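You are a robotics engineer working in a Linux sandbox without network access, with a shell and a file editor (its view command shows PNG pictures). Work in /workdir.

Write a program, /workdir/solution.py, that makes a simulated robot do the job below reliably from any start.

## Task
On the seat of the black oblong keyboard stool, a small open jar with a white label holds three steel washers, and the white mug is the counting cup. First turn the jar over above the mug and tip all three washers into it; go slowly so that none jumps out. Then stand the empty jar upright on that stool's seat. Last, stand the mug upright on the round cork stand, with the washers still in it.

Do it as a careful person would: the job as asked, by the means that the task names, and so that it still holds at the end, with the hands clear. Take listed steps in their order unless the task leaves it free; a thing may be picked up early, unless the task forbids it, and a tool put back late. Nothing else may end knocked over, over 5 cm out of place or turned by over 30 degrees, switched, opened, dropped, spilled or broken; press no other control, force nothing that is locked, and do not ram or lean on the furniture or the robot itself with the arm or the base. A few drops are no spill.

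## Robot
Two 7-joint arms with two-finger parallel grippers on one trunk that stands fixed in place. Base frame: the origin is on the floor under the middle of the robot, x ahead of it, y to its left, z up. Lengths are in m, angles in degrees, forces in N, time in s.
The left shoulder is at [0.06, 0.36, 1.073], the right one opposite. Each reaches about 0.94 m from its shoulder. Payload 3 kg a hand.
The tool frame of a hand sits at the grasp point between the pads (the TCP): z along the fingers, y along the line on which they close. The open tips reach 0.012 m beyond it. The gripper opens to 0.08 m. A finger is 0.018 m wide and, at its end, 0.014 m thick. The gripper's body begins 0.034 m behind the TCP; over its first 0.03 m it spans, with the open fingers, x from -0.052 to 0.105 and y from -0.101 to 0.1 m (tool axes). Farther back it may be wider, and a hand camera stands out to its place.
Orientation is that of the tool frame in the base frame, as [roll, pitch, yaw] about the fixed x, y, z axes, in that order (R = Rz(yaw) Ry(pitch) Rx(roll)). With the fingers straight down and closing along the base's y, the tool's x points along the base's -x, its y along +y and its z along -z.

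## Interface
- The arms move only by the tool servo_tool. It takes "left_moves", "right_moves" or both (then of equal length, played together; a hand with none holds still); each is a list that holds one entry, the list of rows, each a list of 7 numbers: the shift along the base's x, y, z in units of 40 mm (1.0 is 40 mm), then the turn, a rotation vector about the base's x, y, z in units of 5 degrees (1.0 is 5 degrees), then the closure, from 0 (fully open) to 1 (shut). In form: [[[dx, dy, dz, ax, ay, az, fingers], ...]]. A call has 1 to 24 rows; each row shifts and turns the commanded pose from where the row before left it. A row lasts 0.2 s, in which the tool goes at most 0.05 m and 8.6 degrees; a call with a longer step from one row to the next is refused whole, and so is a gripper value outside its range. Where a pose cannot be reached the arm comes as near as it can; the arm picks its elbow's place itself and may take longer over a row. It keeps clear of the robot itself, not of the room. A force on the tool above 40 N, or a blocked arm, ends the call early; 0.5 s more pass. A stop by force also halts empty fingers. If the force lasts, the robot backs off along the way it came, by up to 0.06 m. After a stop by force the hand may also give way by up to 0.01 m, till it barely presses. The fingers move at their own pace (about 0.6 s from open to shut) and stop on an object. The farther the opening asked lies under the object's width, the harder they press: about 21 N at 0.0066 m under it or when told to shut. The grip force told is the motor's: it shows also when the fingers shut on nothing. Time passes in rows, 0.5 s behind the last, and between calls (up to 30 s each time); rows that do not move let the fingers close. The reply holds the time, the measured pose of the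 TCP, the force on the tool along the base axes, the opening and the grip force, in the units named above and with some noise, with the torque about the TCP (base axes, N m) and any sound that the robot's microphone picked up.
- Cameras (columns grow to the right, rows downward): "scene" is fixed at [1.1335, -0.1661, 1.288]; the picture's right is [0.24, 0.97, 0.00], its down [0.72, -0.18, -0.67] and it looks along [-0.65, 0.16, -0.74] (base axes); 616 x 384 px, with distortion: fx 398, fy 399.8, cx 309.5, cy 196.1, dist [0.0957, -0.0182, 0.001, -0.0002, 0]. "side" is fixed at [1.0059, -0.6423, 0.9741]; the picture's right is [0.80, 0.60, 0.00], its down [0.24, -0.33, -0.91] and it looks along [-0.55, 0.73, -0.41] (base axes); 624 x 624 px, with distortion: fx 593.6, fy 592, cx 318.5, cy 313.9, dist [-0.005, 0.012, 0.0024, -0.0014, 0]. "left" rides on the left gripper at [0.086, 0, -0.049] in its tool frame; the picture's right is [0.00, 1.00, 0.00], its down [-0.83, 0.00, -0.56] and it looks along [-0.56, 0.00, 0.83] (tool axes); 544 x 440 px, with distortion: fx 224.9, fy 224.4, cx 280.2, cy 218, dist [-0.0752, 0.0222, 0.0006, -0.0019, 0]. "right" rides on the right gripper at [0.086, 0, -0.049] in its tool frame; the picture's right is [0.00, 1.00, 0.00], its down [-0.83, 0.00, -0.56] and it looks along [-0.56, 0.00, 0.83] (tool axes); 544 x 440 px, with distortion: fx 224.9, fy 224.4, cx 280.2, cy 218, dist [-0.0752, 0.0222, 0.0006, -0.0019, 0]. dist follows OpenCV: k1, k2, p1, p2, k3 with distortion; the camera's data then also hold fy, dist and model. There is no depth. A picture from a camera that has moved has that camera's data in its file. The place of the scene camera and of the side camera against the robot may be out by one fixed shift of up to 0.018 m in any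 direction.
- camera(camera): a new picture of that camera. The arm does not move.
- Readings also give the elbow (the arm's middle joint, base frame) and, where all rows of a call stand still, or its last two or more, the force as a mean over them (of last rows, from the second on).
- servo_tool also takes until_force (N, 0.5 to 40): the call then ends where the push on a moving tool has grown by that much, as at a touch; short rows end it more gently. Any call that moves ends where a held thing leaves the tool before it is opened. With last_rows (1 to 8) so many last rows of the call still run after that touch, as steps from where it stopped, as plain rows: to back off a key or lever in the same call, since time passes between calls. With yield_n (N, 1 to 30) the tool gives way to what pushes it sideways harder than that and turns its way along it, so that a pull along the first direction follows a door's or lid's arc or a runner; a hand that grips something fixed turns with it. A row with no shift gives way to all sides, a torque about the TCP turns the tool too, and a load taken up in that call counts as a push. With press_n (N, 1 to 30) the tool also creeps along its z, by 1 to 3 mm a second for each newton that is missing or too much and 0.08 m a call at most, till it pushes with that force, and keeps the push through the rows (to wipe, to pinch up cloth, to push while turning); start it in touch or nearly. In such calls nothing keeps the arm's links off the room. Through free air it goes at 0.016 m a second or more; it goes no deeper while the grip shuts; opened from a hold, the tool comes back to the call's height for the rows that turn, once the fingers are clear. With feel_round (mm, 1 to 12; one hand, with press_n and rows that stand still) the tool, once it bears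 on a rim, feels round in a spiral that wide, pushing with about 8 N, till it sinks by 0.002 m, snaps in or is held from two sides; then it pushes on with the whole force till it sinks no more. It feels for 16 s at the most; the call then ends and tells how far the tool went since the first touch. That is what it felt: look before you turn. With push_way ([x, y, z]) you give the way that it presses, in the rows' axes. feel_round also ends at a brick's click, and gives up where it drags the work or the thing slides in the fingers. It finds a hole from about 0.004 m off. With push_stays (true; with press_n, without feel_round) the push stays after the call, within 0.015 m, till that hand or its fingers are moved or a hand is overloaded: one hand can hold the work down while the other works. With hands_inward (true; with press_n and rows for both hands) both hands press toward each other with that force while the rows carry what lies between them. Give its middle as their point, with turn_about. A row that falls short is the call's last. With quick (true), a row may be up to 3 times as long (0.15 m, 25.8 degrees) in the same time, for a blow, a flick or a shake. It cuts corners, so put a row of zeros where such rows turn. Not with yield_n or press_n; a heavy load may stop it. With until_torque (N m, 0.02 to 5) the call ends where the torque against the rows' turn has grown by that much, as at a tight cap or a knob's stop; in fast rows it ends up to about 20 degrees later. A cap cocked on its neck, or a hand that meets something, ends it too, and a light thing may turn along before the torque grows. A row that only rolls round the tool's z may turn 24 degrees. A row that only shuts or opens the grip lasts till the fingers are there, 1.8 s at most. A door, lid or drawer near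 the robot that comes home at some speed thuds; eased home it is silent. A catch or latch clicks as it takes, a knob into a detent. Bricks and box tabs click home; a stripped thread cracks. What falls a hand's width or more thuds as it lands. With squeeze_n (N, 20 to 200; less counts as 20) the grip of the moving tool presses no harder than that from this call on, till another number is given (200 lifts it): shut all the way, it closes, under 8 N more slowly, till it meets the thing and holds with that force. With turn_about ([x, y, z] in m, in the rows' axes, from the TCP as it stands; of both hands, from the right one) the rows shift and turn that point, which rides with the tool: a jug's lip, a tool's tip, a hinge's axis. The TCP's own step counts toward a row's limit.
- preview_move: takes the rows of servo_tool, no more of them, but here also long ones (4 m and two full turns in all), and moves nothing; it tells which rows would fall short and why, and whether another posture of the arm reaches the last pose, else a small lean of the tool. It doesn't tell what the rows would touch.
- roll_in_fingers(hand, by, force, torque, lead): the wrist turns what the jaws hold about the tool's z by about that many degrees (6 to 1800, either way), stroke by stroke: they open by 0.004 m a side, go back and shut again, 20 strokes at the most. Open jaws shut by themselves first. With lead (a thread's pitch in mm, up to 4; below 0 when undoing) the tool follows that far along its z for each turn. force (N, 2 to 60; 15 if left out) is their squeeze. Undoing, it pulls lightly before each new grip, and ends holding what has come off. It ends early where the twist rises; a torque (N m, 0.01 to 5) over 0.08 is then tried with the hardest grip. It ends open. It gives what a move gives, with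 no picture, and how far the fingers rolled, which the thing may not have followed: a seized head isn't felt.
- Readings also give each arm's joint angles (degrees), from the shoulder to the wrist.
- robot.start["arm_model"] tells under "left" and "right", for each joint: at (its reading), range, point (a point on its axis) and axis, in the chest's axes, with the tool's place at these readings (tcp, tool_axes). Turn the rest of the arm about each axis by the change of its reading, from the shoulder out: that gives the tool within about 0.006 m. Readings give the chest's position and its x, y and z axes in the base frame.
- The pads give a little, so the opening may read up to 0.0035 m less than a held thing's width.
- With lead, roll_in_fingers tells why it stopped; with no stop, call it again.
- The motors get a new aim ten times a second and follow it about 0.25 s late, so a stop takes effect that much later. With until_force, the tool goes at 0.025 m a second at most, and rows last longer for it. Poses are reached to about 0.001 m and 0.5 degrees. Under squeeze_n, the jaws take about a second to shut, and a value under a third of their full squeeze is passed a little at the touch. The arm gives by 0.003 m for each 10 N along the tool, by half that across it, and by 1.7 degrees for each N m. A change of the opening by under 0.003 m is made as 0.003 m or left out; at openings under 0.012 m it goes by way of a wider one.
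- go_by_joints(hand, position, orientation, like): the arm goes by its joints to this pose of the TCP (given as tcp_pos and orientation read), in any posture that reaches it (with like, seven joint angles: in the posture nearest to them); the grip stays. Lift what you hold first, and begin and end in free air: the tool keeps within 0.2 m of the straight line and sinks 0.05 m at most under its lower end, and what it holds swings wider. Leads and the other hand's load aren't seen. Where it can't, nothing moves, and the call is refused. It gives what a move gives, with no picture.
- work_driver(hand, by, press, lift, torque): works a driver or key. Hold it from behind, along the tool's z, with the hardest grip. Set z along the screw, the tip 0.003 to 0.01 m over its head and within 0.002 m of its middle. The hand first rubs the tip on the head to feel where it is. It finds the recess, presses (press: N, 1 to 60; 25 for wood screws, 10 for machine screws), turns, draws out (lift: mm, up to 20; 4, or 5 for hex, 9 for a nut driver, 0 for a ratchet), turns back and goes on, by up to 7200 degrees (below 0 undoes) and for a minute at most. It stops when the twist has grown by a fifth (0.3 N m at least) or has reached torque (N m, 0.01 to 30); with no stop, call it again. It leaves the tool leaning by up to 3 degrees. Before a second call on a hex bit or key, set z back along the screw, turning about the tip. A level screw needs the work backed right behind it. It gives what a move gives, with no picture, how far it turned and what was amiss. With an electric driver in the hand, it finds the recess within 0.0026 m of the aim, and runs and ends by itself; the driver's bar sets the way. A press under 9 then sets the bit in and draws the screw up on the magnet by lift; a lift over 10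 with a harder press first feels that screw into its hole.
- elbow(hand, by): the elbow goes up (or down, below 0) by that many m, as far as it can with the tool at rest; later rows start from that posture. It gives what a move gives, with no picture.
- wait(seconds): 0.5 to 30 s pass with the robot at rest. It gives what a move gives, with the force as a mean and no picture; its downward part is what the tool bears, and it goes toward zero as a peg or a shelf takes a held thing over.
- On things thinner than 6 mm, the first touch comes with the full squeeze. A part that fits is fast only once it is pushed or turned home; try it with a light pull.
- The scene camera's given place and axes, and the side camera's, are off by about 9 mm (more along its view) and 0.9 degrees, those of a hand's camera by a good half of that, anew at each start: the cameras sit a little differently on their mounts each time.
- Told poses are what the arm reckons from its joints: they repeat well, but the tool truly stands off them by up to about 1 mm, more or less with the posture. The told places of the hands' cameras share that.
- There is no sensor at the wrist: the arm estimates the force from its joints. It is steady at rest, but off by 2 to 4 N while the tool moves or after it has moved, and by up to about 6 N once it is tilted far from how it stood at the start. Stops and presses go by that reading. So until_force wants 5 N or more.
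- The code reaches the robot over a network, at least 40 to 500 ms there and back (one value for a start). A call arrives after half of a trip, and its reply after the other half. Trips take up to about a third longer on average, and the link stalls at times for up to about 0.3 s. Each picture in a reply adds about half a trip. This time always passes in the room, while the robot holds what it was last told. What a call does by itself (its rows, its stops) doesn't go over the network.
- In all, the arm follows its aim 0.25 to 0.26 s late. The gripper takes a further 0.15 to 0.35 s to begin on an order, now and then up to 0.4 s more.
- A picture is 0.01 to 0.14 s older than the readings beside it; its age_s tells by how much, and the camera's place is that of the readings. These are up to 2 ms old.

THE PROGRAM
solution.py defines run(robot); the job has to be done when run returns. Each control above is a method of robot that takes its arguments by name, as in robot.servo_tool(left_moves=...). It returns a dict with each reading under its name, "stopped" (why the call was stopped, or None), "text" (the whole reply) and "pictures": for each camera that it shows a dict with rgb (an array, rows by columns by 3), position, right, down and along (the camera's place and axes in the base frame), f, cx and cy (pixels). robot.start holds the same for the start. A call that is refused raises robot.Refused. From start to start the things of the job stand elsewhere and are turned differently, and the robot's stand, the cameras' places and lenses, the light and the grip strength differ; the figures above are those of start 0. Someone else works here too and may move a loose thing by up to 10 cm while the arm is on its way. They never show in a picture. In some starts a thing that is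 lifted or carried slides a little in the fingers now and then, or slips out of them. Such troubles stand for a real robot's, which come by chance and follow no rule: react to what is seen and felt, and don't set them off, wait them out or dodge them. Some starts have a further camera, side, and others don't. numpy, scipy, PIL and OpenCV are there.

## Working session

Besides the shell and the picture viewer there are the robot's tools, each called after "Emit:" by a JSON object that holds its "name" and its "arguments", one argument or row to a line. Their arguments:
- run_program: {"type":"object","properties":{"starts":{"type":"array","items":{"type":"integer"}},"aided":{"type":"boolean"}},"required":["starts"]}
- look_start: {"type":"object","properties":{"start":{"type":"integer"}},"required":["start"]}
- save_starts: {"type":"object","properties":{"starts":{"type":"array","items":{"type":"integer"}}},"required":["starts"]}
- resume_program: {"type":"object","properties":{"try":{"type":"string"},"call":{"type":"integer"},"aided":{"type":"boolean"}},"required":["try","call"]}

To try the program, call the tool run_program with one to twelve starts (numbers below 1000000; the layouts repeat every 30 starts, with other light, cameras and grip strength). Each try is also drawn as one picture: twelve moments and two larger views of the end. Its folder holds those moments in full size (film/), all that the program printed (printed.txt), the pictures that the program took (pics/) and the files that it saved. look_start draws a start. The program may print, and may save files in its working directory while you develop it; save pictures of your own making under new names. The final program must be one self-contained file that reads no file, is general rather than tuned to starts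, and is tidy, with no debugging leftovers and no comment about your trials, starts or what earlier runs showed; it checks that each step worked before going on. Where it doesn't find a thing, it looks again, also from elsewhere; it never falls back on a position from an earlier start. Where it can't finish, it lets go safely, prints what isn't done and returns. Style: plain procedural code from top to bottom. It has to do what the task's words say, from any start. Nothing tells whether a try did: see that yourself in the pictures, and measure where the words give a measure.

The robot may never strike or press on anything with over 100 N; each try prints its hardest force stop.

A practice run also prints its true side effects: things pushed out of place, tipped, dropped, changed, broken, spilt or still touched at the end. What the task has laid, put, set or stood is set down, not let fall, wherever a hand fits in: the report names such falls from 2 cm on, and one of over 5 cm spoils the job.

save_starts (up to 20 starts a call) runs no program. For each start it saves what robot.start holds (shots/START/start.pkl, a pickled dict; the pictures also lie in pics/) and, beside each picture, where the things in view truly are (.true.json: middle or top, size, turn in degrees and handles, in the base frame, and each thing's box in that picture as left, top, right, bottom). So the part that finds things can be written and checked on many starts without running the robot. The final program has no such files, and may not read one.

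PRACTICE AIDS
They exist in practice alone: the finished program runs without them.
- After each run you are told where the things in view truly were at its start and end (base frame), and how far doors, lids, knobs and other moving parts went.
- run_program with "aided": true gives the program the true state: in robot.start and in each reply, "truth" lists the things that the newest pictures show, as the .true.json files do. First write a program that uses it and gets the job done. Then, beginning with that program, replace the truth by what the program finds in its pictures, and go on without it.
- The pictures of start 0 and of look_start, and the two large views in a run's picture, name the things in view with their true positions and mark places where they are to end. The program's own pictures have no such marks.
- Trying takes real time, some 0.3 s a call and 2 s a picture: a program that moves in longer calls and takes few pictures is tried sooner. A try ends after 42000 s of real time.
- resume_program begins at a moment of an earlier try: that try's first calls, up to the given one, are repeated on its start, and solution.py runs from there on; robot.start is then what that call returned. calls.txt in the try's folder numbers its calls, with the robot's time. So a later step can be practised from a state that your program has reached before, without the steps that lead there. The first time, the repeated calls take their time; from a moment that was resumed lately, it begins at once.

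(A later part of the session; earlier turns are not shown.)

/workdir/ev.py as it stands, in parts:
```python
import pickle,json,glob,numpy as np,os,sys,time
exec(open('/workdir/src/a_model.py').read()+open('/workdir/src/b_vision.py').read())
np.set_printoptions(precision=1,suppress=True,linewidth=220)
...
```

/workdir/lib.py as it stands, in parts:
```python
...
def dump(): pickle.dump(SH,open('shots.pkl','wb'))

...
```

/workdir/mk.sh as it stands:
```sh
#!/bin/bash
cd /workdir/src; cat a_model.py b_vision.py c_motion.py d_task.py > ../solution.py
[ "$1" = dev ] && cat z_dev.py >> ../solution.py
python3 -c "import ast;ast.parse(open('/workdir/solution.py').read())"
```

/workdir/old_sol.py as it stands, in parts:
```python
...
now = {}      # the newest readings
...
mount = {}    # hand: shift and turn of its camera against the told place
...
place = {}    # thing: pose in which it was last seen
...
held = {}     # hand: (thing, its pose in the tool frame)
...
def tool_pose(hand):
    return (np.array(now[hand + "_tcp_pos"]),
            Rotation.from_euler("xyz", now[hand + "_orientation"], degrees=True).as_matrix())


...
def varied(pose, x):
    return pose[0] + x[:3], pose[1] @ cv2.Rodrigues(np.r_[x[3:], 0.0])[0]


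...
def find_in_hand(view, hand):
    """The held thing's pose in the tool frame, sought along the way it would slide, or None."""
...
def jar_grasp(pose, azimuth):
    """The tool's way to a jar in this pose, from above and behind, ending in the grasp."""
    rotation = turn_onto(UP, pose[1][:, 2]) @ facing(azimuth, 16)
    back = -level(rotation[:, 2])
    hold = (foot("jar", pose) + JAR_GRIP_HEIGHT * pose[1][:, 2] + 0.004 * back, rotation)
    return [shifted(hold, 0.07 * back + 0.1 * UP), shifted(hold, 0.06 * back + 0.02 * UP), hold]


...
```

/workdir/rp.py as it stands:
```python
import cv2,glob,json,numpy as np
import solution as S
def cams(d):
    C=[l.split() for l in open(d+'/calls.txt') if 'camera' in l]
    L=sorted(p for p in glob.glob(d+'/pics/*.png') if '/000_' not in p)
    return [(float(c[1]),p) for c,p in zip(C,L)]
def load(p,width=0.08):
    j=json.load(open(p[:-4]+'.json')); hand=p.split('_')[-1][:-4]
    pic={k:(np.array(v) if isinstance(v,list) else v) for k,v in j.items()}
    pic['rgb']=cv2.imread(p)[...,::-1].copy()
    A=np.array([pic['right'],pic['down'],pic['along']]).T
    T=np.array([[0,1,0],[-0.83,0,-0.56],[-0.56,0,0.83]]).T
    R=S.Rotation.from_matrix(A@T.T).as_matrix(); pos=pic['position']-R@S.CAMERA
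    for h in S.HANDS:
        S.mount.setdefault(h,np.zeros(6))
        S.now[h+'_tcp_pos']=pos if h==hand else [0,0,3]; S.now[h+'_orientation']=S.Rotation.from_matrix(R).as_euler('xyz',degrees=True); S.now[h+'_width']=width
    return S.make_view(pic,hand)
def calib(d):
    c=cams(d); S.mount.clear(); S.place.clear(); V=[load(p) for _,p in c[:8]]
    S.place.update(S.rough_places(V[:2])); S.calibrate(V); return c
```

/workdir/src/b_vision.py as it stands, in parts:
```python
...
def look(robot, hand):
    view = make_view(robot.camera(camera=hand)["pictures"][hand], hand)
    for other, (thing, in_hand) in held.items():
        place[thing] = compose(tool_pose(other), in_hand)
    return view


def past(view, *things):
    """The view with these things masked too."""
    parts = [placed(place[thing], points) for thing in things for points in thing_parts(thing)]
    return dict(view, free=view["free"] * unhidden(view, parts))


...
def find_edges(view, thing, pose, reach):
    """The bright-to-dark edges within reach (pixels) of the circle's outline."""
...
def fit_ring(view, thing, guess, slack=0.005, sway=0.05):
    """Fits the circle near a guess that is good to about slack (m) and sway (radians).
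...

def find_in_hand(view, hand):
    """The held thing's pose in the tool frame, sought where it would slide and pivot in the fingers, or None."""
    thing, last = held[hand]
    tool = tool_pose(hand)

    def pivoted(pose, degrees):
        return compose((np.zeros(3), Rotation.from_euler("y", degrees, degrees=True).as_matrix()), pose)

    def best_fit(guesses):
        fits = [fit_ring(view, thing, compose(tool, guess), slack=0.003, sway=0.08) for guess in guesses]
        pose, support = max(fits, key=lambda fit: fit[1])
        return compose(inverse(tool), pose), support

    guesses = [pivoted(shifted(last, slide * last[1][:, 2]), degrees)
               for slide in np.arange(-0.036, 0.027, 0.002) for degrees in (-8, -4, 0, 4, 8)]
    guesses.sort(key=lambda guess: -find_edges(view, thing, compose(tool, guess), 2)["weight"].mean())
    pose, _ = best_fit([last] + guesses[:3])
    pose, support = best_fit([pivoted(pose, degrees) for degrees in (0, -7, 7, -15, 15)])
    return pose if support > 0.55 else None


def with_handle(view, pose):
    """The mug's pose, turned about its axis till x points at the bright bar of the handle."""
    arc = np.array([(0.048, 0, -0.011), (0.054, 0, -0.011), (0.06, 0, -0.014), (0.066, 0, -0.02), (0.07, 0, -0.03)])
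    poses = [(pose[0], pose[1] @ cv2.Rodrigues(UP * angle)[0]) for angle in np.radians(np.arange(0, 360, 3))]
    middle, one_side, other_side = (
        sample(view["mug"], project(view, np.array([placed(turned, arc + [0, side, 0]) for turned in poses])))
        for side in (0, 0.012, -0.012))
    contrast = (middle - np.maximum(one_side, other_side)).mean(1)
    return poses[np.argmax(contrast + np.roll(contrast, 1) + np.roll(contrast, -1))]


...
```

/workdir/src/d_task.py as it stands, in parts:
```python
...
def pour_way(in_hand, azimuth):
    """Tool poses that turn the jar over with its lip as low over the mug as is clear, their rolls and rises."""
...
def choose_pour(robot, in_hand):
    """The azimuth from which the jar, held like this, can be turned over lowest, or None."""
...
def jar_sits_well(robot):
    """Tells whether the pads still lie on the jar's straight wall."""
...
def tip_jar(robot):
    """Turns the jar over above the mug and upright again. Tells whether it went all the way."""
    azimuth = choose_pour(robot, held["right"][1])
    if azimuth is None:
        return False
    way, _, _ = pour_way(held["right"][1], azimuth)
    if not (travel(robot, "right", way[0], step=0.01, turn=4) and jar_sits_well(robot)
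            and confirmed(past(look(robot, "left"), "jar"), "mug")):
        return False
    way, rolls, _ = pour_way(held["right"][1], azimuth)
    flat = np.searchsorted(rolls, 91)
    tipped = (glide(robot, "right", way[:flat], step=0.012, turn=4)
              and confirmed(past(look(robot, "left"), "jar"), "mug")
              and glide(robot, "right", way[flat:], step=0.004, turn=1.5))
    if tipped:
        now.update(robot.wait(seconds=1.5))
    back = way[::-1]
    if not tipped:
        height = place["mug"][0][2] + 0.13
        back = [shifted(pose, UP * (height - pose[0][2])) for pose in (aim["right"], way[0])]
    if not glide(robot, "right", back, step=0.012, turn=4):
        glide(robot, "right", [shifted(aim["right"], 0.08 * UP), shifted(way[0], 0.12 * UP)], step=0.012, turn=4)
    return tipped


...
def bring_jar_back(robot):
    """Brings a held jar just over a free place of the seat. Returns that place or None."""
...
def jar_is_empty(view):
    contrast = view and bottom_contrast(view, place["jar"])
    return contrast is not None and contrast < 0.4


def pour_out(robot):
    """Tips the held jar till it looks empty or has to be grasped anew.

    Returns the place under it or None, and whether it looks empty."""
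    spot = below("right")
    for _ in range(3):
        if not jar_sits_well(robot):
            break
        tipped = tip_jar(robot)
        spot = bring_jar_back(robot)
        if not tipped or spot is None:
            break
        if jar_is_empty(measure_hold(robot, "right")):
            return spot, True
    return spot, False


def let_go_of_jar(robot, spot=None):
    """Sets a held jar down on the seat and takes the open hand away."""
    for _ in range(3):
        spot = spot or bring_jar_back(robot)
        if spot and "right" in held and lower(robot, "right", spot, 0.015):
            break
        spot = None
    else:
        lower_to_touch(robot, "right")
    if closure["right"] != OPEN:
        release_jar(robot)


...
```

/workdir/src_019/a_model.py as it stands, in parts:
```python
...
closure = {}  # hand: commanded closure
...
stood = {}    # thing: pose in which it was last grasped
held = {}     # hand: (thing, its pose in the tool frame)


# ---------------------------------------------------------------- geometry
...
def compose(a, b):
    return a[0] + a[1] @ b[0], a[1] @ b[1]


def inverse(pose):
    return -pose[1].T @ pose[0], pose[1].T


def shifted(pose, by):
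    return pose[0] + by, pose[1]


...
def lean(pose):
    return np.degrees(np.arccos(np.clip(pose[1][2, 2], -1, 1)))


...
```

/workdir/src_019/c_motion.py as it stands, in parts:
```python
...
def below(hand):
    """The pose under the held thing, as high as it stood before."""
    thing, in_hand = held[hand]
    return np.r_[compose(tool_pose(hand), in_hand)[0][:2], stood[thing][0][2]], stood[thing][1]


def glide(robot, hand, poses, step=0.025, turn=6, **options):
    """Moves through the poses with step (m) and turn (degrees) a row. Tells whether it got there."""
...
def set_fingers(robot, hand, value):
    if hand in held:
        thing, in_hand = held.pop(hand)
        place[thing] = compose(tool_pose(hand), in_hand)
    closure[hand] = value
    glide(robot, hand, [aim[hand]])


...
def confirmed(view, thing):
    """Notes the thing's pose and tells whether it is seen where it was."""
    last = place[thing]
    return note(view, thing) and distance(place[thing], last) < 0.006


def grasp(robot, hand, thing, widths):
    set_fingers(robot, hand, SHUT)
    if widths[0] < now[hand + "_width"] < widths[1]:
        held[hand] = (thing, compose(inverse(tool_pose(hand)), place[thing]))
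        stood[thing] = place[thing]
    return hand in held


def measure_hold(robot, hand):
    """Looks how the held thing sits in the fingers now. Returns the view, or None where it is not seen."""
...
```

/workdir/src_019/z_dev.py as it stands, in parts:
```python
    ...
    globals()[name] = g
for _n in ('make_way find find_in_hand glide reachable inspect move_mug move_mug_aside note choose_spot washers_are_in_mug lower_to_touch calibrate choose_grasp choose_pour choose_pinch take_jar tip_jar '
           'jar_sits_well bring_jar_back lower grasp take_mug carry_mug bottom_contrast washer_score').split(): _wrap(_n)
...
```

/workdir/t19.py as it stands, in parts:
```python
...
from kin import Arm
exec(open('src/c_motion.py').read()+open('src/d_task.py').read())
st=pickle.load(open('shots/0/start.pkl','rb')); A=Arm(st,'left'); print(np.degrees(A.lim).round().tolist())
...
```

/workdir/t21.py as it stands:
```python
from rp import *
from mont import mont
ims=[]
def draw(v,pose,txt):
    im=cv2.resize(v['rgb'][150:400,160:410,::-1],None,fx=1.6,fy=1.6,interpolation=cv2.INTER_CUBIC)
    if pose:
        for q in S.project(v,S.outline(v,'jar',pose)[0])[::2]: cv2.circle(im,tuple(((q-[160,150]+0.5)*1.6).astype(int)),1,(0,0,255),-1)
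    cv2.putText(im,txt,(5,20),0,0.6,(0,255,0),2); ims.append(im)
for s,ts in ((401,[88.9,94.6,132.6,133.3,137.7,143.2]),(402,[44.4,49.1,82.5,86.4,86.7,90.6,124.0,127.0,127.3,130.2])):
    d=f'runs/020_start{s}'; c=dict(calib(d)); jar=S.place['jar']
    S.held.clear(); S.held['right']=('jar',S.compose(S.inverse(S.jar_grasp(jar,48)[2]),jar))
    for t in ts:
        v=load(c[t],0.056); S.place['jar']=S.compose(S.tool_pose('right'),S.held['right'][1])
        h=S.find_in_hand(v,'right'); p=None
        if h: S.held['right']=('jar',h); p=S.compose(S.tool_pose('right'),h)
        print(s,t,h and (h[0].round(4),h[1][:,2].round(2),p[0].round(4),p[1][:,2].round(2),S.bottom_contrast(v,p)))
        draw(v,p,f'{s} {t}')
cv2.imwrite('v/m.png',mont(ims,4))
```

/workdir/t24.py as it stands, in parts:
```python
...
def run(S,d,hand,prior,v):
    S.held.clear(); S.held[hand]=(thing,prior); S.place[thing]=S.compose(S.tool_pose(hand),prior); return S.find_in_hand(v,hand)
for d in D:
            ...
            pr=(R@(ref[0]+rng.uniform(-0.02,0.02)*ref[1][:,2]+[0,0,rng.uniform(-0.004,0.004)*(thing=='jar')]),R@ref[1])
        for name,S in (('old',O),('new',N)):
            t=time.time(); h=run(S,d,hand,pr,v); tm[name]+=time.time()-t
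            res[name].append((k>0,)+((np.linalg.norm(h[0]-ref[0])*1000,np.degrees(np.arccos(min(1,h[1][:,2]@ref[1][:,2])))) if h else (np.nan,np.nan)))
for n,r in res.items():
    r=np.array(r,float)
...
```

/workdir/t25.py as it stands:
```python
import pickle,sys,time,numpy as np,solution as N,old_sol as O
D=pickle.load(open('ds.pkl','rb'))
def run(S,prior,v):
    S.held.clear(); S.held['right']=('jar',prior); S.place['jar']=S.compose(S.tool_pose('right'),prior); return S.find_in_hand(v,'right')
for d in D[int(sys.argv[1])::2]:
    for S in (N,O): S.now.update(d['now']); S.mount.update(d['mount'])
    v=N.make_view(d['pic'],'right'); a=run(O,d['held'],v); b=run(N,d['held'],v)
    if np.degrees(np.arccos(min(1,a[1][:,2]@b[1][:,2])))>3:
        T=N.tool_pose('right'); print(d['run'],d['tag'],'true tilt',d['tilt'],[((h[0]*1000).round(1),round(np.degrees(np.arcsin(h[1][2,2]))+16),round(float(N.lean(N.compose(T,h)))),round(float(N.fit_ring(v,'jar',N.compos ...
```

```bash
cd /workdir && python3 - <<'EOF'
def sub(path, a, b):
    s=open(path).read(); assert s.count(a)==1,(path,a,s.count(a)); open(path,'w').write(s.replace(a,b))
sub('src/b_vision.py','''        fits = [fit_ring(view, thing, compose(tool, guess), slack=0.003, sway=0.08) for guess in guesses]
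        pose, support = max(fits, key=lambda fit: fit[1])
        return compose(inverse(tool), pose), support
''','''        fits = [fit_ring(view, thing, compose(tool, guess), slack=0.003, sway=0.08) for guess in guesses]
        fits = [(compose(inverse(tool), pose), support) for pose, support in fits]
        return max(fits, key=lambda fit: fit[1] - 0.01 * lean(compose(inverse(last), fit[0])))
''')
sub('src/b_vision.py','''    pose, _ = best_fit([last] + guesses[:3])
    pose, support = best_fit([pivoted(pose, degrees) for degrees in (0, -7, 7, -15, 15)])
''','''    pose, _ = best_fit([last] + guesses[:4])
    pose, support = best_fit([pivoted(pose, degrees) for degrees in (0, -7, 7, 15)])
''')
EOF
./mk.sh; export OMP_NUM_THREADS=1 OPENBLAS_NUM_THREADS=1; (python3 t24.py jar 2 > j.txt &  python3 t24.py mug 3 > m.txt; wait); cat j.txt m.txt;  (python3 t25.py 0 > j.txt &  python3 t25.py 1 > m.txt; wait); cat j.txt m.txt; python3 t21.py
```

```text
jar old plain n 110 none 0 wrong 0 max [0. 0.] s/call 0.19
jar old perturbed n 220 none 6 wrong 22 max [10.7 17.7] s/call 0.19
jar new plain n 110 none 0 wrong 0 max [0.8 3.1] s/call 0.46
jar new perturbed n 220 none 0 wrong 10 max [ 2.3 20.3] s/call 0.46
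mug old plain n 129 none 0 wrong 0 max [0. 0.] s/call 0.24
mug old perturbed n 258 none 11 wrong 1 max [5.5 2.5] s/call 0.24
mug new plain n 129 none 0 wrong 0 max [0.2 0.1] s/call 0.57
mug new perturbed n 258 none 1 wrong 0 max [1.7 1. ] s/call 0.57
009_start0 19 true tilt 1 [(array([23.6,  0.7, -4.2]), 1, 2, 0.87), (array([22.7,  0.7, -4.1]), -2, 2, 0.96)]
012_start23 21 true tilt 3 [(array([23.5,  1.6, -2.9]), -2, 3, 0.87), (array([22.5,  1.6, -2.7]), -5, 4, 0.89)]
014_start2 23 true tilt 1 [(array([23.6,  0.6, -3.2]), -1, 2, 0.68), (array([22.4,  0.7, -3. ]), -6, 4, 0.75)]
401 88.9 (array([ 0.0247,  0.0027, -0.0019]), array([ 0.96,  0.02, -0.29]), array([ 0.661 , -0.1854,  0.5595]), array([ 0.08, -0.  ,  1.  ]), np.float64(1.099461059570313))
401 94.6 (array([ 0.0248,  0.0025, -0.002 ]), array([ 0.96,  0.  , -0.28]), array([ 0.6921, -0.1743,  0.5962]), array([ 0., -0.,  1.]), np.float64(0.9405210590362545))
401 132.6 (array([ 0.0422,  0.0027, -0.001 ]), array([ 0.98,  0.01, -0.18]), array([ 0.6983, -0.1714,  0.6145]), array([0.11, 0.03, 0.99]), None)
401 133.3 (array([ 0.0422,  0.0027, -0.001 ]), array([ 0.98,  0.01, -0.17]), array([ 0.6983, -0.1714,  0.6145]), array([0.11, 0.03, 0.99]), None)
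401 137.7 (array([ 0.0423,  0.0028, -0.0011]), array([ 0.99,  0.01, -0.17]), array([ 0.659 , -0.1793,  0.5742]), array([0.16, 0.09, 0.98]), None)
401 143.2 (array([ 0.0422,  0.0028, -0.001 ]), array([ 0.98,  0.01, -0.17]), array([ 0.6574, -0.1821,  0.5379]), array([0.15, 0.09, 0.98]), None)
402 44.4 (array([ 0.0227, -0.0008, -0.0009]), array([ 0.96, -0.  , -0.28]), array([ 0.6536, -0.1228,  0.558 ]), array([0.06, 0.01, 1.  ]), np.float64(1.0754964351654053))
402 49.1 (array([ 0.0226, -0.0008, -0.001 ]), array([ 0.96,  0.  , -0.28]), array([ 0.6919, -0.1241,  0.5958]), array([ 0.01, -0.01,  1.  ]), np.float64(0.9511713027954096))
402 82.5 (array([ 0.0269, -0.0009,  0.0026]), array([ 0.96,  0.  , -0.28]), array([ 0.6974, -0.1225,  0.5983]), array([ 0., -0.,  1.]), np.float64(0.3415686941146854))
402 86.4 (array([ 0.0263, -0.0008,  0.0042]), array([ 0.97, -0.  , -0.23]), array([ 0.6574, -0.133 ,  0.5508]), array([0.26, 0.12, 0.96]), None)
402 86.7 (array([ 0.0264, -0.0008,  0.0042]), array([ 0.97, -0.  , -0.23]), array([ 0.6573, -0.1329,  0.5511]), array([0.26, 0.12, 0.96]), None)
402 90.6 (array([ 0.0262, -0.0009,  0.0043]), array([ 0.97,  0.  , -0.24]), array([ 0.7026, -0.1191,  0.6021]), array([0.04, 0.  , 1.  ]), None)
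402 124.0 (array([ 0.0357, -0.001 ,  0.0039]), array([ 0.98, -0.  , -0.2 ]), array([ 0.7054, -0.1197,  0.6115]), array([0.08, 0.03, 1.  ]), None)
402 127.0 (array([ 0.0358, -0.0009,  0.0038]), array([ 0.98, -0.  , -0.2 ]), array([ 0.6589, -0.1306,  0.5497]), array([0.25, 0.28, 0.93]), None)
402 127.3 (array([ 0.0358, -0.0009,  0.0038]), array([ 0.98, -0.  , -0.2 ]), array([ 0.6588, -0.1304,  0.5497]), array([0.25, 0.28, 0.93]), None)
402 130.2 (array([ 0.0358, -0.0009,  0.0038]), array([ 0.98, -0.  , -0.2 ]), array([ 0.6588, -0.1299,  0.5365]), array([0.21, 0.26, 0.94]), None)
```

```bash
cd /workdir && cat > t26.py <<'EOF'
from rp import *
import old_sol as O
rng=np.random.default_rng(1)
for s,ts in ((402,[44.4,49.1,82.5,86.4,86.7,90.6,124.0,127.0]),(401,[88.9,94.6,132.6,137.7,143.2])):
    d=f'runs/020_start{s}'; c=dict(calib(d)); jar=S.place['jar']; M=dict(S.mount)
    V=[(load(c[t],0.056),dict(S.now)) for t in ts]
    for k in range(8):
        m={h:M[h]+rng.normal(0,[0.0005]*3+[0.003]*3) for h in M}; h0=S.compose(S.inverse(S.jar_grasp(jar,48)[2]),jar)
        h0=S.varied(h0,rng.normal(0,[0.001]*3+[0.02]*2)); line=''
        for X in (O,S):
            X.mount.update(m); X.held.clear(); X.held['right']=('jar',h0); out=[]
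            for v,nw in V:
                X.now.update(nw); X.place['jar']=X.compose(X.tool_pose('right'),X.held['right'][1]); h=X.find_in_hand(v,'right')
                if h: X.held['right']=('jar',h)
                out.append(h and round(np.degrees(np.arcsin(h[1][2,2]))+16))
            line+=f'{X.__name__} {out}   '
        print(s,line)
EOF
sed -e 's/^for n,r in res.items():/for n,r in []:/' -e 's/^            res\[name\].append.*/            if name=="new" and h and np.degrees(np.arccos(min(1,h[1][:,2]@ref[1][:,2])))>4: print(d["run"],d["tag"],[((q[0]*1000).round(1),round(np.degrees(np.arcsin(q[1][2,2]))+16),round(float(N.fit_ring(v,"jar",N.compose(N.tool_pose(hand),q),0.0005,0.005)[1]),2)) for q in (ref,pr,h)])/' -e "s/(('old',O),('new',N))/(('new',N),)/" t24.py > t27.py
export OMP_NUM_THREADS=1 OPENBLAS_NUM_THREADS=1; (python3 t26.py > j.txt &  python3 t27.py jar 2 > m.txt; wait); cat j.txt m.txt
```

```text
402 old_sol [0, -1, 0, 2, 2, 2, 4, 5]   solution [0, 0, 0, 2, 2, 2, 4, 5]   
402 old_sol [0, 0, 0, 2, 2, 2, 5, 5]   solution [0, 0, 0, 2, 3, 2, 5, 5]   
402 old_sol [0, 0, 0, 2, 3, 2, 5, 5]   solution [-1, -1, 0, 3, 3, 2, 5, 5]   
402 old_sol [-1, -1, 0, 2, 2, 2, 4, 5]   solution [0, 0, 0, 2, 2, 2, 4, 5]   
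402 old_sol [0, 0, 0, 2, 3, 2, 5, 5]   solution [1, 0, 0, 3, 3, 3, 5, 5]   
402 old_sol [0, -1, 0, 2, 2, 2, 4, 4]   solution [-2, -1, 0, 2, 2, 2, 4, 4]   
402 old_sol [0, -1, 0, 2, 2, 2, 4, 5]   solution [0, -1, 0, 2, 2, 2, 5, 5]   
402 old_sol [0, 0, 0, 2, 2, 2, 5, 5]   solution [0, -1, 0, 2, 3, 2, 5, 5]   
401 old_sol [-1, -1, None, -1, 6]   solution [-1, -1, 6, 6, 6]   
401 old_sol [0, -1, None, -1, 6]   solution [0, -1, 6, 6, 6]   
401 old_sol [-1, -1, None, -1, 6]   solution [-1, -1, 6, 6, 6]   
401 old_sol [-1, -1, None, -1, -1]   solution [-1, -1, 6, 6, 6]   
401 old_sol [-1, -1, None, -1, 6]   solution [0, -1, 6, 6, 6]   
401 old_sol [-1, -1, None, -1, 6]   solution [-1, -1, 6, 6, 6]   
401 old_sol [-1, -1, None, -1, -1]   solution [-1, -1, 6, 6, 6]   
401 old_sol [0, -1, None, -1, 6]   solution [0, -1, 6, 6, 6]   
011_start14 14 [(array([23.5,  1.3, -3.2]), -2, 0.91), (array([9.2, 1.2, 2. ]), -10, 0.15), (array([22.4,  1.3, -3.3]), -8, 0.9)]
011_start14 19 [(array([23.5,  0.7, -3.2]), -2, 0.94), (array([ 40.7,   0.7, -10.8]), -9, 0.16), (array([22. ,  0.8, -3.6]), -12, 0.84)]
011_start17 20 [(array([24.2,  2. , -1.9]), -3, 0.85), (array([19. ,  2. , -2.9]), -12, 0.67), (array([22.6,  1.9, -1.8]), -11, 0.76)]
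011_start19 24 [(array([23.6, -0. , -1.2]), -9, 0.84), (array([16.6, -0.1, -3.5]), -19, 0.35), (array([22.2, -0.5, -3. ]), -29, 0.95)]
012_start20 14 [(array([22.7,  1.4, -4. ]), 0, 0.88), (array([17.5,  1.4, -6.1]), -7, 0.74), (array([21.5,  1.3, -3.8]), -5, 0.82)]
012_start20 21 [(array([23.3,  1.5, -3.2]), 0, 0.87), (array([34. ,  1.4, -6.5]), -4, 0.19), (array([22.1,  1.4, -3. ]), -5, 0.83)]
012_start22 19 [(array([24.3, -0.6, -3.1]), -2, 0.83), (array([23.1, -0.6, -3.3]), -10, 0.67), (array([22.9, -0.8, -2.5]), -7, 0.74)]
012_start30 21 [(array([21.6, -0.9, -4.6]), -6, 0.85), (array([ 38.6,  -0.9, -14. ]), -10, 0.02), (array([20.4, -0.9, -4.4]), -12, 0.83)]
014_start7 15 [(array([23.4, -0.7, -3.3]), 1, 0.81), (array([19.5, -0.7, -6.3]), -8, 0.7), (array([22.4, -0.7, -3.3]), -4, 0.81)]
014_start7 24 [(array([23.4, -1.1, -1.4]), -1, 0.81), (array([26.1, -1.2, -8.1]), -7, 0.62), (array([22.7, -1.2, -1.5]), -5, 0.79)]
```

```bash
cd /workdir && cat > t28.py <<'EOF'
from rp import *
for s in (402,400,405,401):
    d=f'runs/020_start{s}'; c=calib(d); print(s,'first',{k:(v[0].round(3).tolist(),v[1][:,2].round(2).tolist()) for k,v in S.place.items()})
    for t,p in c[8:]:
        if 'right' not in p: continue
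        load(p); P,R=S.tool_pose('right'); z=R[:,2]
        if P[2]<0.6: print('   ',t,P.round(3),'az %.1f pitch %.1f roll %.1f'%(np.degrees(np.arctan2(z[1],z[0])),-np.degrees(np.arcsin(z[2])),np.degrees(np.arcsin(R[2,1]))))
EOF
python3 t28.py
```

```text
402 first {'mug': ([0.653, -0.004, 0.561], [0.01, -0.02, 1.0]), 'jar': ([0.653, -0.11, 0.534], [0.06, 0.01, 1.0]), 'stand': ([0.667, 0.184, 0.483], [0.0, 0.08, 1.0])}
    37.5 [ 0.612 -0.161  0.532] az 50.5 pitch 18.7 roll -2.7
    40.9 [ 0.649 -0.115  0.512] az 50.5 pitch 18.7 roll -2.7
    44.4 [ 0.649 -0.128  0.536] az 50.5 pitch 18.8 roll -2.7
    49.1 [ 0.687 -0.126  0.574] az 18.1 pitch 16.2 roll -0.4
    82.5 [ 0.688 -0.126  0.573] az 17.9 pitch 16.2 roll -0.1
    86.4 [ 0.645 -0.144  0.53 ] az 53.2 pitch 28.3 roll -7.2
    86.7 [ 0.645 -0.144  0.53 ] az 53.2 pitch 28.3 roll -7.3
    90.6 [ 0.692 -0.123  0.578] az 18.2 pitch 16.1 roll -0.5
    124.0 [ 0.693 -0.125  0.578] az 18.0 pitch 16.3 roll -0.1
    127.0 [ 0.644 -0.148  0.522] az 50.9 pitch 33.5 roll -1.1
    127.3 [ 0.644 -0.148  0.522] az 50.9 pitch 33.5 roll -1.1
    130.2 [ 0.646 -0.147  0.508] az 50.1 pitch 30.9 roll 0.2
400 first {'mug': ([0.652, -0.104, 0.561], [0.02, -0.02, 1.0]), 'jar': ([0.653, -0.21, 0.534], [0.05, 0.0, 1.0]), 'stand': ([0.666, 0.086, 0.484], [0.0, 0.09, 1.0])}
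    42.0 [ 0.61  -0.26   0.533] az 50.5 pitch 18.3 roll -2.5
    45.8 [ 0.648 -0.214  0.512] az 50.5 pitch 18.4 roll -2.5
    50.1 [ 0.649 -0.226  0.537] az 50.5 pitch 18.3 roll -2.4
    55.6 [ 0.686 -0.225  0.572] az 18.1 pitch 16.4 roll 0.0
    91.8 [ 0.687 -0.225  0.572] az 18.2 pitch 16.2 roll 0.1
    95.9 [ 0.648 -0.241  0.536] az 50.3 pitch 17.0 roll -1.7
    99.1 [ 0.649 -0.241  0.523] az 50.4 pitch 15.9 roll -2.1
405 first {'mug': ([0.654, -0.006, 0.563], [0.02, -0.02, 1.0]), 'jar': ([0.654, -0.111, 0.537], [0.06, -0.02, 1.0]), 'stand': ([0.669, 0.18, 0.484], [0.03, 0.08, 1.0])}
    37.4 [ 0.613 -0.16   0.533] az 51.0 pitch 17.4 roll -3.4
    40.8 [ 0.651 -0.113  0.511] az 51.1 pitch 17.4 roll -3.4
    44.4 [ 0.652 -0.125  0.536] az 51.0 pitch 17.4 roll -3.4
    49.2 [ 0.687 -0.125  0.572] az 18.1 pitch 16.1 roll 0.0
    82.7 [ 0.687 -0.124  0.572] az 18.2 pitch 16.1 roll 0.2
    86.6 [ 0.647 -0.136  0.533] az 51.1 pitch 17.1 roll -3.8
    90.2 [ 0.648 -0.136  0.512] az 51.0 pitch 16.8 roll -3.4
401 first {'mug': ([0.654, -0.056, 0.563], [0.02, -0.02, 1.0]), 'jar': ([0.654, -0.161, 0.537], [0.06, -0.0, 1.0]), 'stand': ([0.67, 0.136, 0.485], [0.04, 0.08, 1.0])}
    48.1 [ 0.613 -0.21   0.534] az 50.7 pitch 18.3 roll -2.8
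    52.3 [ 0.651 -0.164  0.512] az 50.7 pitch 18.4 roll -2.8
    57.3 [ 0.652 -0.176  0.537] az 50.9 pitch 18.4 roll -2.7
    60.1 [ 0.652 -0.176  0.53 ] az 50.8 pitch 17.8 roll -2.5
    80.3 [ 0.614 -0.222  0.533] az 50.6 pitch 19.2 roll -2.5
    84.3 [ 0.653 -0.176  0.511] az 50.6 pitch 19.3 roll -2.5
    88.9 [ 0.654 -0.188  0.536] az 50.6 pitch 19.2 roll -2.5
    94.6 [ 0.686 -0.173  0.572] az 18.0 pitch 16.5 roll -0.1
    132.6 [ 0.687 -0.172  0.574] az 17.8 pitch 16.5 roll -0.0
    133.3 [ 0.687 -0.172  0.574] az 17.8 pitch 16.5 roll -0.0
    137.7 [ 0.647 -0.186  0.534] az 50.7 pitch 19.8 roll -3.0
    143.2 [ 0.645 -0.189  0.498] az 50.8 pitch 19.7 roll -2.9
    164.6 [ 0.601 -0.245  0.534] az 50.9 pitch 26.4 roll -2.6
    168.6 [ 0.639 -0.199  0.513] az 50.9 pitch 26.4 roll -2.6
    173.4 [ 0.64  -0.211  0.538] az 50.9 pitch 26.4 roll -2.6
    178.2 [ 0.69  -0.172  0.58 ] az 17.9 pitch 16.3 roll 0.1
    216.1 [ 0.691 -0.171  0.588] az 18.0 pitch 16.0 roll 0.3
    221.0 [ 0.643 -0.192  0.537] az 51.4 pitch 33.5 roll -1.4
    225.4 [ 0.643 -0.192  0.515] az 51.5 pitch 33.5 roll -1.5
```

```bash
cd /workdir && cmp old_sol.py runs/020_start402/solution.py && cat old_sol.py > solution.py && sed 's/make_way find /make_way hand_for measure_hold find /' src/z_dev.py >> solution.py
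```

```text
(no output)
```

Emit:
{"name": "run_program", "arguments": {
  "starts": [402,401],
  "aided": true
}}

```text
start 402: the program ran to its end; ended at 133 s after 101 calls; force stops 0; side effects: none; picture: runs/021_start402/film.png
truly, at the start (base frame, m): small jar middle [0.652, -0.11, 0.509], turned -90.0 degrees; mug middle [0.652, -0.021, 0.514], turned -92.0 degrees; washer middle [0.65, -0.11, 0.472], turned -90.0 degrees; washer middle [0.65, -0.11, 0.474], turned -90.0 degrees; washer middle [0.65, -0.11, 0.477], turned -90.0 degrees; stool seat top [0.651, -0.002, 0.468], turned -100.0 degrees; cork record stand middle [0.667, 0.183, 0.474], turned -90.0 degrees
truly, at the end (base frame, m): small jar middle [0.654, -0.135, 0.509], turned -85.0 degrees; mug middle [0.666, 0.169, 0.533], turned -92.0 degrees; washer middle [0.686, 0.195, 0.495], turned -113.0 degrees; washer middle [0.665, 0.191, 0.493], turned 167.0 degrees; washer middle [0.682, 0.184, 0.492], turned -146.0 degrees; stool seat top [0.651, -0.002, 0.468], turned -100.0 degrees; cork record stand middle [0.667, 0.183, 0.474], turned -90.0 degrees; keyboard stool middle [0.651, -0.002, 0.234], turned -100.0 degrees
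All done.

start 401: the program ran to its end; ended at 200 s after 121 calls; force stops 0; side effects: none; picture: runs/021_start401/film.png
truly, at the start (base frame, m): small jar middle [0.652, -0.16, 0.509], turned -90.0 degrees; mug middle [0.652, -0.071, 0.514], turned -92.0 degrees; washer middle [0.65, -0.16, 0.472], turned -90.0 degrees; washer middle [0.65, -0.16, 0.474], turned -90.0 degrees; washer middle [0.65, -0.16, 0.477], turned -90.0 degrees; stool seat top [0.651, -0.052, 0.468], turned -100.0 degrees; cork record stand middle [0.668, 0.137, 0.474], turned -89.0 degrees
truly, at the end (base frame, m): small jar middle [0.646, -0.19, 0.509], turned -84.0 degrees; mug middle [0.668, 0.124, 0.532], turned -91.0 degrees; washer middle [0.662, 0.154, 0.491], turned -82.0 degrees; washer middle [0.652, 0.152, 0.493], turned -151.0 degrees; washer middle [0.664, 0.134, 0.495], turned 156.0 degrees; stool seat top [0.651, -0.052, 0.468], turned -100.0 degrees; cork record stand middle [0.668, 0.137, 0.474], turned -89.0 degrees; keyboard stool middle [0.651, -0.052, 0.234], turned -100.0 degrees
All done.
```

```bash
cd /workdir && ./mk.sh; python3 events.py 021 | cut -c1-160; for s in 402 401; do echo == $s; grep "find_in_hand view:right\|hand_for right\|hand_for  right\|choose_spot\|find view:right jar\|bottom_c" runs/021_start$s/log.txt | awk '$1>30' | cut -c1-210; done
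```

```text
021_start401 bc [1.1, 1.15, 0.07, 0.12] ws [0.57, 0.18] mug [ 0.9 -1.9  1.5] jar [-0.1 -1.   1.3] stand [ 2.5 -1.3  1. ]
      58.2 jar_sits_well -> False
      109.9 TEXT servo_tool 66 heard: thud, thud
021_start402 bc [1.07, 0.06, 0.08] ws [0.64, 0.18] mug [ 0.2  0.3 -0.4] jar [-0.4  0.  -1.3] stand [ 1.1  3.8 -3.4]
      32.0 TEXT preview_move 25 right hand would fall short: row 1 (row 1: joint 5 at its end (1 is at the shoulder); short by 0.049 m and 25.0 degrees; ano
      32.0 reachable right list23 -> False
      32.0 TEXT preview_move 26 right hand would fall short: row 1, 2, 3, 4, 5, 6, 7, 8, 9, 10, 11, 12, 13, 14, 15, 16, 17, 18, 19, 20, 21, 22, 23 (row 1: j
      32.0 reachable right list23 -> False
      60.6 TEXT servo_tool 46 heard: thud, thud
      81.2 slid right [4. 0. 2.]
== 402
32.0    find view:right jar reach=0.130 -> P[0.653, -0.1097, 0.5357]z[0.06, 0.01, 1.0]
32.0  bottom_contrast view:right P[0.653, -0.1097, 0.5357]z[0.06, 0.01, 1.0] -> 1.069
34.8    find view:right jar -> P[0.6528, -0.111, 0.5355]z[0.06, 0.01, 1.0]
36.9    find view:right jar -> P[0.6528, -0.1108, 0.5344]z[0.07, 0.02, 1.0]
40.2    find view:right jar -> P[0.6527, -0.1103, 0.534]z[0.06, 0.01, 1.0]
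43.8  find_in_hand view:right right -> P[0.0217, -0.0008, -0.0021]z[0.96, -0.01, -0.29]
48.5  find_in_hand view:right right -> P[0.0222, -0.0006, -0.0024]z[0.96, 0.0, -0.29]
81.2  choose_spot  -> [P[0.6534, -0.135, 0.5344]z[0.06, 0.01, 1.0],50]
81.2  find_in_hand view:right right -> P[0.0266, -0.0002, -0.0005]z[0.94, 0.02, -0.33]
81.2  hand_for right P[0.6534, -0.135, 0.5344]z[0.06, 0.01, 1.0] arr -> P[0.6472, -0.1421, 0.5095]z[0.59, 0.72, -0.37]
85.7  find_in_hand view:right right -> P[0.0268, -0.0004, -0.0005]z[0.95, 0.01, -0.31]
85.7  bottom_contrast view:right P[0.6532, -0.1339, 0.5554]z[0.06, 0.02, 1.0] -> 0.065
85.7  hand_for right P[0.6534, -0.135, 0.5344]z[0.06, 0.01, 1.0] arr -> P[0.6472, -0.1416, 0.5092]z[0.59, 0.73, -0.35]
89.3  find_in_hand view:right right -> P[0.0267, -0.0003, -0.0005]z[0.95, 0.01, -0.32]
99.5    find view:right jar reach=0.130 -> P[0.6545, -0.1349, 0.5356]z[0.05, 0.01, 1.0]
99.5  bottom_contrast view:right P[0.6545, -0.1349, 0.5356]z[0.05, 0.01, 1.0] -> 0.075
103.7    find view:right jar -> P[0.6554, -0.1351, 0.5367]z[0.06, 0.02, 1.0]
129.9    find view:right jar -> P[0.6553, -0.1351, 0.5374]z[0.06, 0.02, 1.0]
132.9    find view:right jar -> P[0.6553, -0.1351, 0.5377]z[0.07, 0.04, 1.0]
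== 401
42.1    find view:right jar reach=0.130 -> P[0.6545, -0.1607, 0.536]z[0.07, -0.0, 1.0]
42.1  bottom_contrast view:right P[0.6545, -0.1607, 0.536]z[0.07, -0.0, 1.0] -> 1.100
46.4    find view:right jar -> P[0.6544, -0.1604, 0.5353]z[0.07, 0.01, 1.0]
49.3    find view:right jar -> P[0.6549, -0.1603, 0.535]z[0.08, 0.02, 1.0]
53.2    find view:right jar -> P[0.6556, -0.1605, 0.5346]z[0.08, 0.01, 1.0]
58.2  find_in_hand view:right right -> P[0.0098, 0.0023, 0.0056]z[0.96, -0.0, -0.26]
58.2  hand_for right P[0.6562, -0.1723, 0.5346]z[0.08, 0.01, 1.0] arr -> P[0.6487, -0.177, 0.5272]z[0.6, 0.74, -0.32]
61.3  find_in_hand view:right right -> P[0.0095, 0.0018, 0.0059]z[0.96, -0.02, -0.28]
74.3    find view:right jar reach=0.130 -> P[0.657, -0.1712, 0.5354]z[0.06, 0.01, 1.0]
74.3  bottom_contrast view:right P[0.657, -0.1712, 0.5354]z[0.06, 0.01, 1.0] -> 1.150
78.2    find view:right jar -> P[0.657, -0.1712, 0.5352]z[0.06, 0.01, 1.0]
81.2    find view:right jar -> P[0.6575, -0.1715, 0.5347]z[0.08, 0.02, 1.0]
85.2    find view:right jar -> P[0.6581, -0.1712, 0.5348]z[0.08, 0.01, 1.0]
89.8  find_in_hand view:right right -> P[0.024, 0.0028, -0.0034]z[0.94, 0.01, -0.33]
95.4  find_in_hand view:right right -> P[0.0234, 0.0028, -0.003]z[0.94, 0.01, -0.35]
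131.9  choose_spot  -> [P[0.6537, -0.186, 0.5368]z[0.07, -0.0, 1.0],50]
131.9  find_in_hand view:right right -> P[0.0236, 0.0023, -0.0032]z[0.94, 0.01, -0.35]
131.9  hand_for right P[0.6537, -0.186, 0.5368]z[0.07, -0.0, 1.0] arr -> P[0.6472, -0.1885, 0.5139]z[0.58, 0.72, -0.39]
136.6  find_in_hand view:right right -> P[0.0236, 0.0028, -0.003]z[0.94, 0.01, -0.35]
136.6  bottom_contrast view:right P[0.6536, -0.1866, 0.5553]z[0.07, 0.0, 1.0] -> 0.074
136.6  hand_for right P[0.6537, -0.186, 0.5368]z[0.07, -0.0, 1.0] arr -> P[0.6467, -0.1884, 0.5139]z[0.58, 0.72, -0.38]
140.8  find_in_hand view:right right -> P[0.0236, 0.0027, -0.0035]z[0.94, 0.02, -0.34]
153.4    find view:right jar reach=0.130 -> P[0.6468, -0.193, 0.5363]z[0.09, 0.0, 1.0]
153.4  bottom_contrast view:right P[0.6468, -0.193, 0.5363]z[0.09, 0.0, 1.0] -> 0.118
159.3    find view:right jar -> P[0.6459, -0.1934, 0.5394]z[0.09, -0.01, 1.0]
194.2    find view:right jar -> P[0.6459, -0.1935, 0.5401]z[0.09, -0.01, 1.0]
198.9    find view:right jar -> P[0.6459, -0.1936, 0.5408]z[0.1, -0.01, 1.0]
```

```bash
cd /workdir && python3 - <<'EOF'
def sub(path, a, b):
    s=open(path).read(); assert s.count(a)==1,(path,a,s.count(a)); open(path,'w').write(s.replace(a,b))
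sub('src/a_model.py','''held = {}     # hand: (thing, its pose in the tool frame)
''','''held = {}     # hand: (thing, its pose in the tool frame)
taken = {}    # hand: pose in the tool frame that the held thing had when it was grasped
''')
s=open('src/b_vision.py').read(); a=s.index('def find_in_hand'); b=s.index('def with_handle')
s=s[:a]+'''def pivoted(in_hand, degrees):
    """The pose in the tool frame, turned about the line on which the fingers close."""
    return compose((np.zeros(3), Rotation.from_euler("y", degrees, degrees=True).as_matrix()), in_hand)


def best_in_hand(view, hand, guesses):
    """The best fit from these guesses in the tool frame. One that has pivoted since the grasp counts less."""
    tool = tool_pose(hand)
    fits = [fit_ring(view, held[hand][0], compose(tool, guess), slack=0.003, sway=0.08) for guess in guesses]
    fits = [(compose(inverse(tool), pose), support) for pose, support in fits]
    return max(fits, key=lambda fit: fit[1] - 0.01 * lean(compose(inverse(taken[hand]), fit[0])))


def find_in_hand(view, hand):
    """The held thing's pose in the tool frame, sought where it would slide and pivot, or None."""
    thing, last = held[hand]
    tool, start = tool_pose(hand), taken[hand]
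    guesses = [pivoted(shifted(start, slide * start[1][:, 2] + [0, 0, out]), degrees)
               for slide in np.arange(-0.036, 0.031, 0.002) for out in (-0.003, 0, 0.003) for degrees in (-6, 0, 6)]
    guesses.sort(key=lambda guess: -find_edges(view, thing, compose(tool, guess), 2)["weight"].mean())
    pose, _ = best_in_hand(view, hand, [last] + guesses[:4])
    pose, support = best_in_hand(view, hand, [pivoted(pose, degrees) for degrees in (0, -7, 7, 15)])
    return pose if support > 0.55 else None


'''+s[b:]; open('src/b_vision.py','w').write(s)
sub('src/c_motion.py','''        held[hand] = (thing, compose(inverse(tool_pose(hand)), place[thing]))
        stood[thing] = place[thing]
''','''        stood[thing], taken[hand] = place[thing], compose(inverse(tool_pose(hand)), place[thing])
        held[hand] = (thing, taken[hand])
''')
sub('src/c_motion.py','''        place[thing] = compose(tool_pose(hand), in_hand)
    closure[hand] = value''','''        place[thing] = (compose(tool_pose(hand), in_hand)[0], stood[thing][1])
    closure[hand] = value''')
s=open('src/d_task.py').read(); a=s.index('def pour_out'); b=s.index('def let_go_of_jar')
s=s[:a]+'''def pour_out(robot):
    """Tips the held jar unless it has to be grasped anew.

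    Returns the free place under it or None, and whether it looks empty."""
    spot = below("right")
    if not jar_sits_well(robot):
        return spot, False
    tip_jar(robot)
    spot = bring_jar_back(robot)
    return spot, jar_is_empty(measure_hold(robot, "right"))


'''+s[b:]; open('src/d_task.py','w').write(s)
sub('src/d_task.py','''    """Turns the jar over above the mug and upright again. Tells whether it went all the way."""
    azimuth = choose_pour(robot, held["right"][1])
    if azimuth is None:
        return False
''','''    """Turns the jar over above the mug and upright again. Breaks off if the hold or the mug is amiss."""
    azimuth = choose_pour(robot, held["right"][1])
    if azimuth is None:
        return
''')
sub('src/d_task.py','''            and confirmed(past(look(robot, "left"), "jar"), "mug")):
        return False
    way, rolls, _ = pour_way(held["right"][1], azimuth)
    flat = np.searchsorted(rolls, 91)
    tipped = (glide(robot, "right", way[:flat], step=0.012, turn=4)
              and confirmed(past(look(robot, "left"), "jar"), "mug")
              and glide(robot, "right", way[flat:], step=0.004, turn=1.5))
    if tipped:
        now.update(robot.wait(seconds=1.5))
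    back = way[::-1]
    if not tipped:
''','''            and confirmed(past(look(robot, "left"), "jar"), "mug")):
        return
    way, rolls, _ = pour_way(held["right"][1], azimuth)
    flat = np.searchsorted(rolls, 91)
    if (glide(robot, "right", way[:flat], step=0.012, turn=4) and confirmed(past(look(robot, "left"), "jar"), "mug")
            and glide(robot, "right", way[flat:], step=0.004, turn=1.5)):
        now.update(robot.wait(seconds=1.5))
        back = way[::-1]
    else:
''')
sub('src/d_task.py','''step=0.012, turn=4)
    return tipped
''','''step=0.012, turn=4)
''')
EOF
./mk.sh; sed -n '/^def tip_jar/,/^def choose_spot/p' solution.py
cat > mkds.py <<'EOF'
import pickle,glob,numpy as np
for thing,out in (('jar','ds.pkl'),('mug','ds_mug.pkl')):
  D=[]
  for f in sorted(glob.glob('runs/*/shots.pkl')):
    if int(f[5:8])<11: continue
    SH=pickle.load(open(f,'rb')); tk={}
    for sh in SH:
        for hand in ('left','right'):
            if hand not in sh['held']: tk.pop(hand,None); continue
            tk.setdefault(hand,sh['held'][hand][1])
            if hand in sh['pictures'] and sh['held'][hand][0]==thing:
                t=[t for t in sh.get('truth',[]) if t['name']=='small jar']
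                D.append(dict(run=f[5:-10],tag=sh['tag'],hand=hand,pic=sh['pictures'][hand],now={k:v for k,v in sh.items() if k.endswith(('tcp_pos','orientation','width'))},mount=sh['mount'],held=sh['held'][hand][1],taken=tk[hand],tilt=t[0].get('tilt',0) if t else -1))
  pickle.dump(D,open(out,'wb')); print(len(D))
EOF
python3 mkds.py
sed -i 's/S.held.clear(); S.held\[hand\]=(thing,prior);/N.taken[hand]=d["taken"] if prior is d["held"] else prior; S.held.clear(); S.held[hand]=(thing,prior);/' t24.py
sed -i "s/X.held\['right'\]=('jar',h0); out=\[\]/X.held['right']=('jar',h0); S.taken['right']=h0; out=[]/; s/\[0.001\]\*3+\[0.02\]\*2/[0.0015]*3+[0.04]*2/; s/ts in ((402,\[44.4,49.1,/ts in ((402,[/; s/(401,\[88.9,94.6,/(401,[/" t26.py
export OMP_NUM_THREADS=1 OPENBLAS_NUM_THREADS=1; (python3 t24.py jar 2 > j.txt &  (python3 t24.py mug 4; python3 t26.py) > m.txt; wait); cat j.txt m.txt
```

```text
def tip_jar(robot):
    """Turns the jar over above the mug and upright again. Breaks off if the hold or the mug is amiss."""
    azimuth = choose_pour(robot, held["right"][1])
    if azimuth is None:
        return
    way, _, _ = pour_way(held["right"][1], azimuth)
    if not (travel(robot, "right", way[0], step=0.01, turn=4) and jar_sits_well(robot)
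            and confirmed(past(look(robot, "left"), "jar"), "mug")):
        return
    way, rolls, _ = pour_way(held["right"][1], azimuth)
    flat = np.searchsorted(rolls, 91)
    if (glide(robot, "right", way[:flat], step=0.012, turn=4) and confirmed(past(look(robot, "left"), "jar"), "mug")
            and glide(robot, "right", way[flat:], step=0.004, turn=1.5)):
        now.update(robot.wait(seconds=1.5))
        back = way[::-1]
    else:
        height = place["mug"][0][2] + 0.13
        back = [shifted(pose, UP * (height - pose[0][2])) for pose in (aim["right"], way[0])]
    if not glide(robot, "right", back, step=0.012, turn=4):
        glide(robot, "right", [shifted(aim["right"], 0.08 * UP), shifted(way[0], 0.12 * UP)], step=0.012, turn=4)


def choose_spot(robot):
221
404
jar old plain n 111 none 0 wrong 0 max [0. 0.] s/call 0.18
jar old perturbed n 222 none 6 wrong 13 max [ 8.9 11.9] s/call 0.18
jar new plain n 111 none 0 wrong 1 max [1.2 4.6] s/call 0.50
jar new perturbed n 222 none 0 wrong 6 max [ 3.3 27.6] s/call 0.50
mug old plain n 101 none 0 wrong 0 max [0. 0.] s/call 0.22
mug old perturbed n 202 none 6 wrong 1 max [4.  1.8] s/call 0.22
mug new plain n 101 none 0 wrong 0 max [0.3 0.2] s/call 0.60
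mug new perturbed n 202 none 2 wrong 0 max [0.5 0.3] s/call 0.60
402 old_sol [-13, -14, -15, -17, -15, -11]   solution [0, 2, 2, 2, 4, 5]   
402 old_sol [-10, -13, -14, -16, -14, -11]   solution [0, 3, 3, 2, 5, 5]   
402 old_sol [-12, -14, -15, -17, -15, -10]   solution [0, 3, 3, 2, 5, 5]   
402 old_sol [-12, -14, -15, -17, -16, -11]   solution [0, 2, 3, 2, 4, 5]   
402 old_sol [-10, -13, -15, -16, -15, -11]   solution [0, 3, 3, 3, 5, 5]   
402 old_sol [0, 2, 2, 2, 4, 4]   solution [0, 2, 2, 2, 4, 4]   
402 old_sol [-13, -15, -15, -17, -15, -13]   solution [0, 2, 2, 2, 4, 5]   
402 old_sol [-12, -15, -15, -17, -16, -12]   solution [0, 3, 2, 2, 5, 5]   
401 old_sol [None, None, -1]   solution [6, 6, 6]   
401 old_sol [-1, 6, 6]   solution [6, 6, 6]   
401 old_sol [None, -2, 6]   solution [6, 6, 6]   
401 old_sol [6, 6, 6]   solution [6, 6, 6]   
401 old_sol [None, None, None]   solution [6, 6, 6]   
401 old_sol [None, None, None]   solution [6, 6, 6]   
401 old_sol [None, None, None]   solution [6, 6, 6]   
401 old_sol [None, None, None]   solution [6, 6, 6]   
```

```bash
cd /workdir && ./mk.sh dev && cat src/y_scen.py >> solution.py && tail -1 runs/014_start18/solution.py >> solution.py && tail -3 solution.py | cut -c1-150
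```

```text
    place.update(P); park(robot, 'left'); park(robot, 'right')
    return ok
SCEN=[('mug',(0.065,-0.065)),('mug',(-0.07,-0.07)),('mug',(0.06,0.085)),('jar',(0.06,-0.03)),('jar',(-0.07,-0.04))]
```

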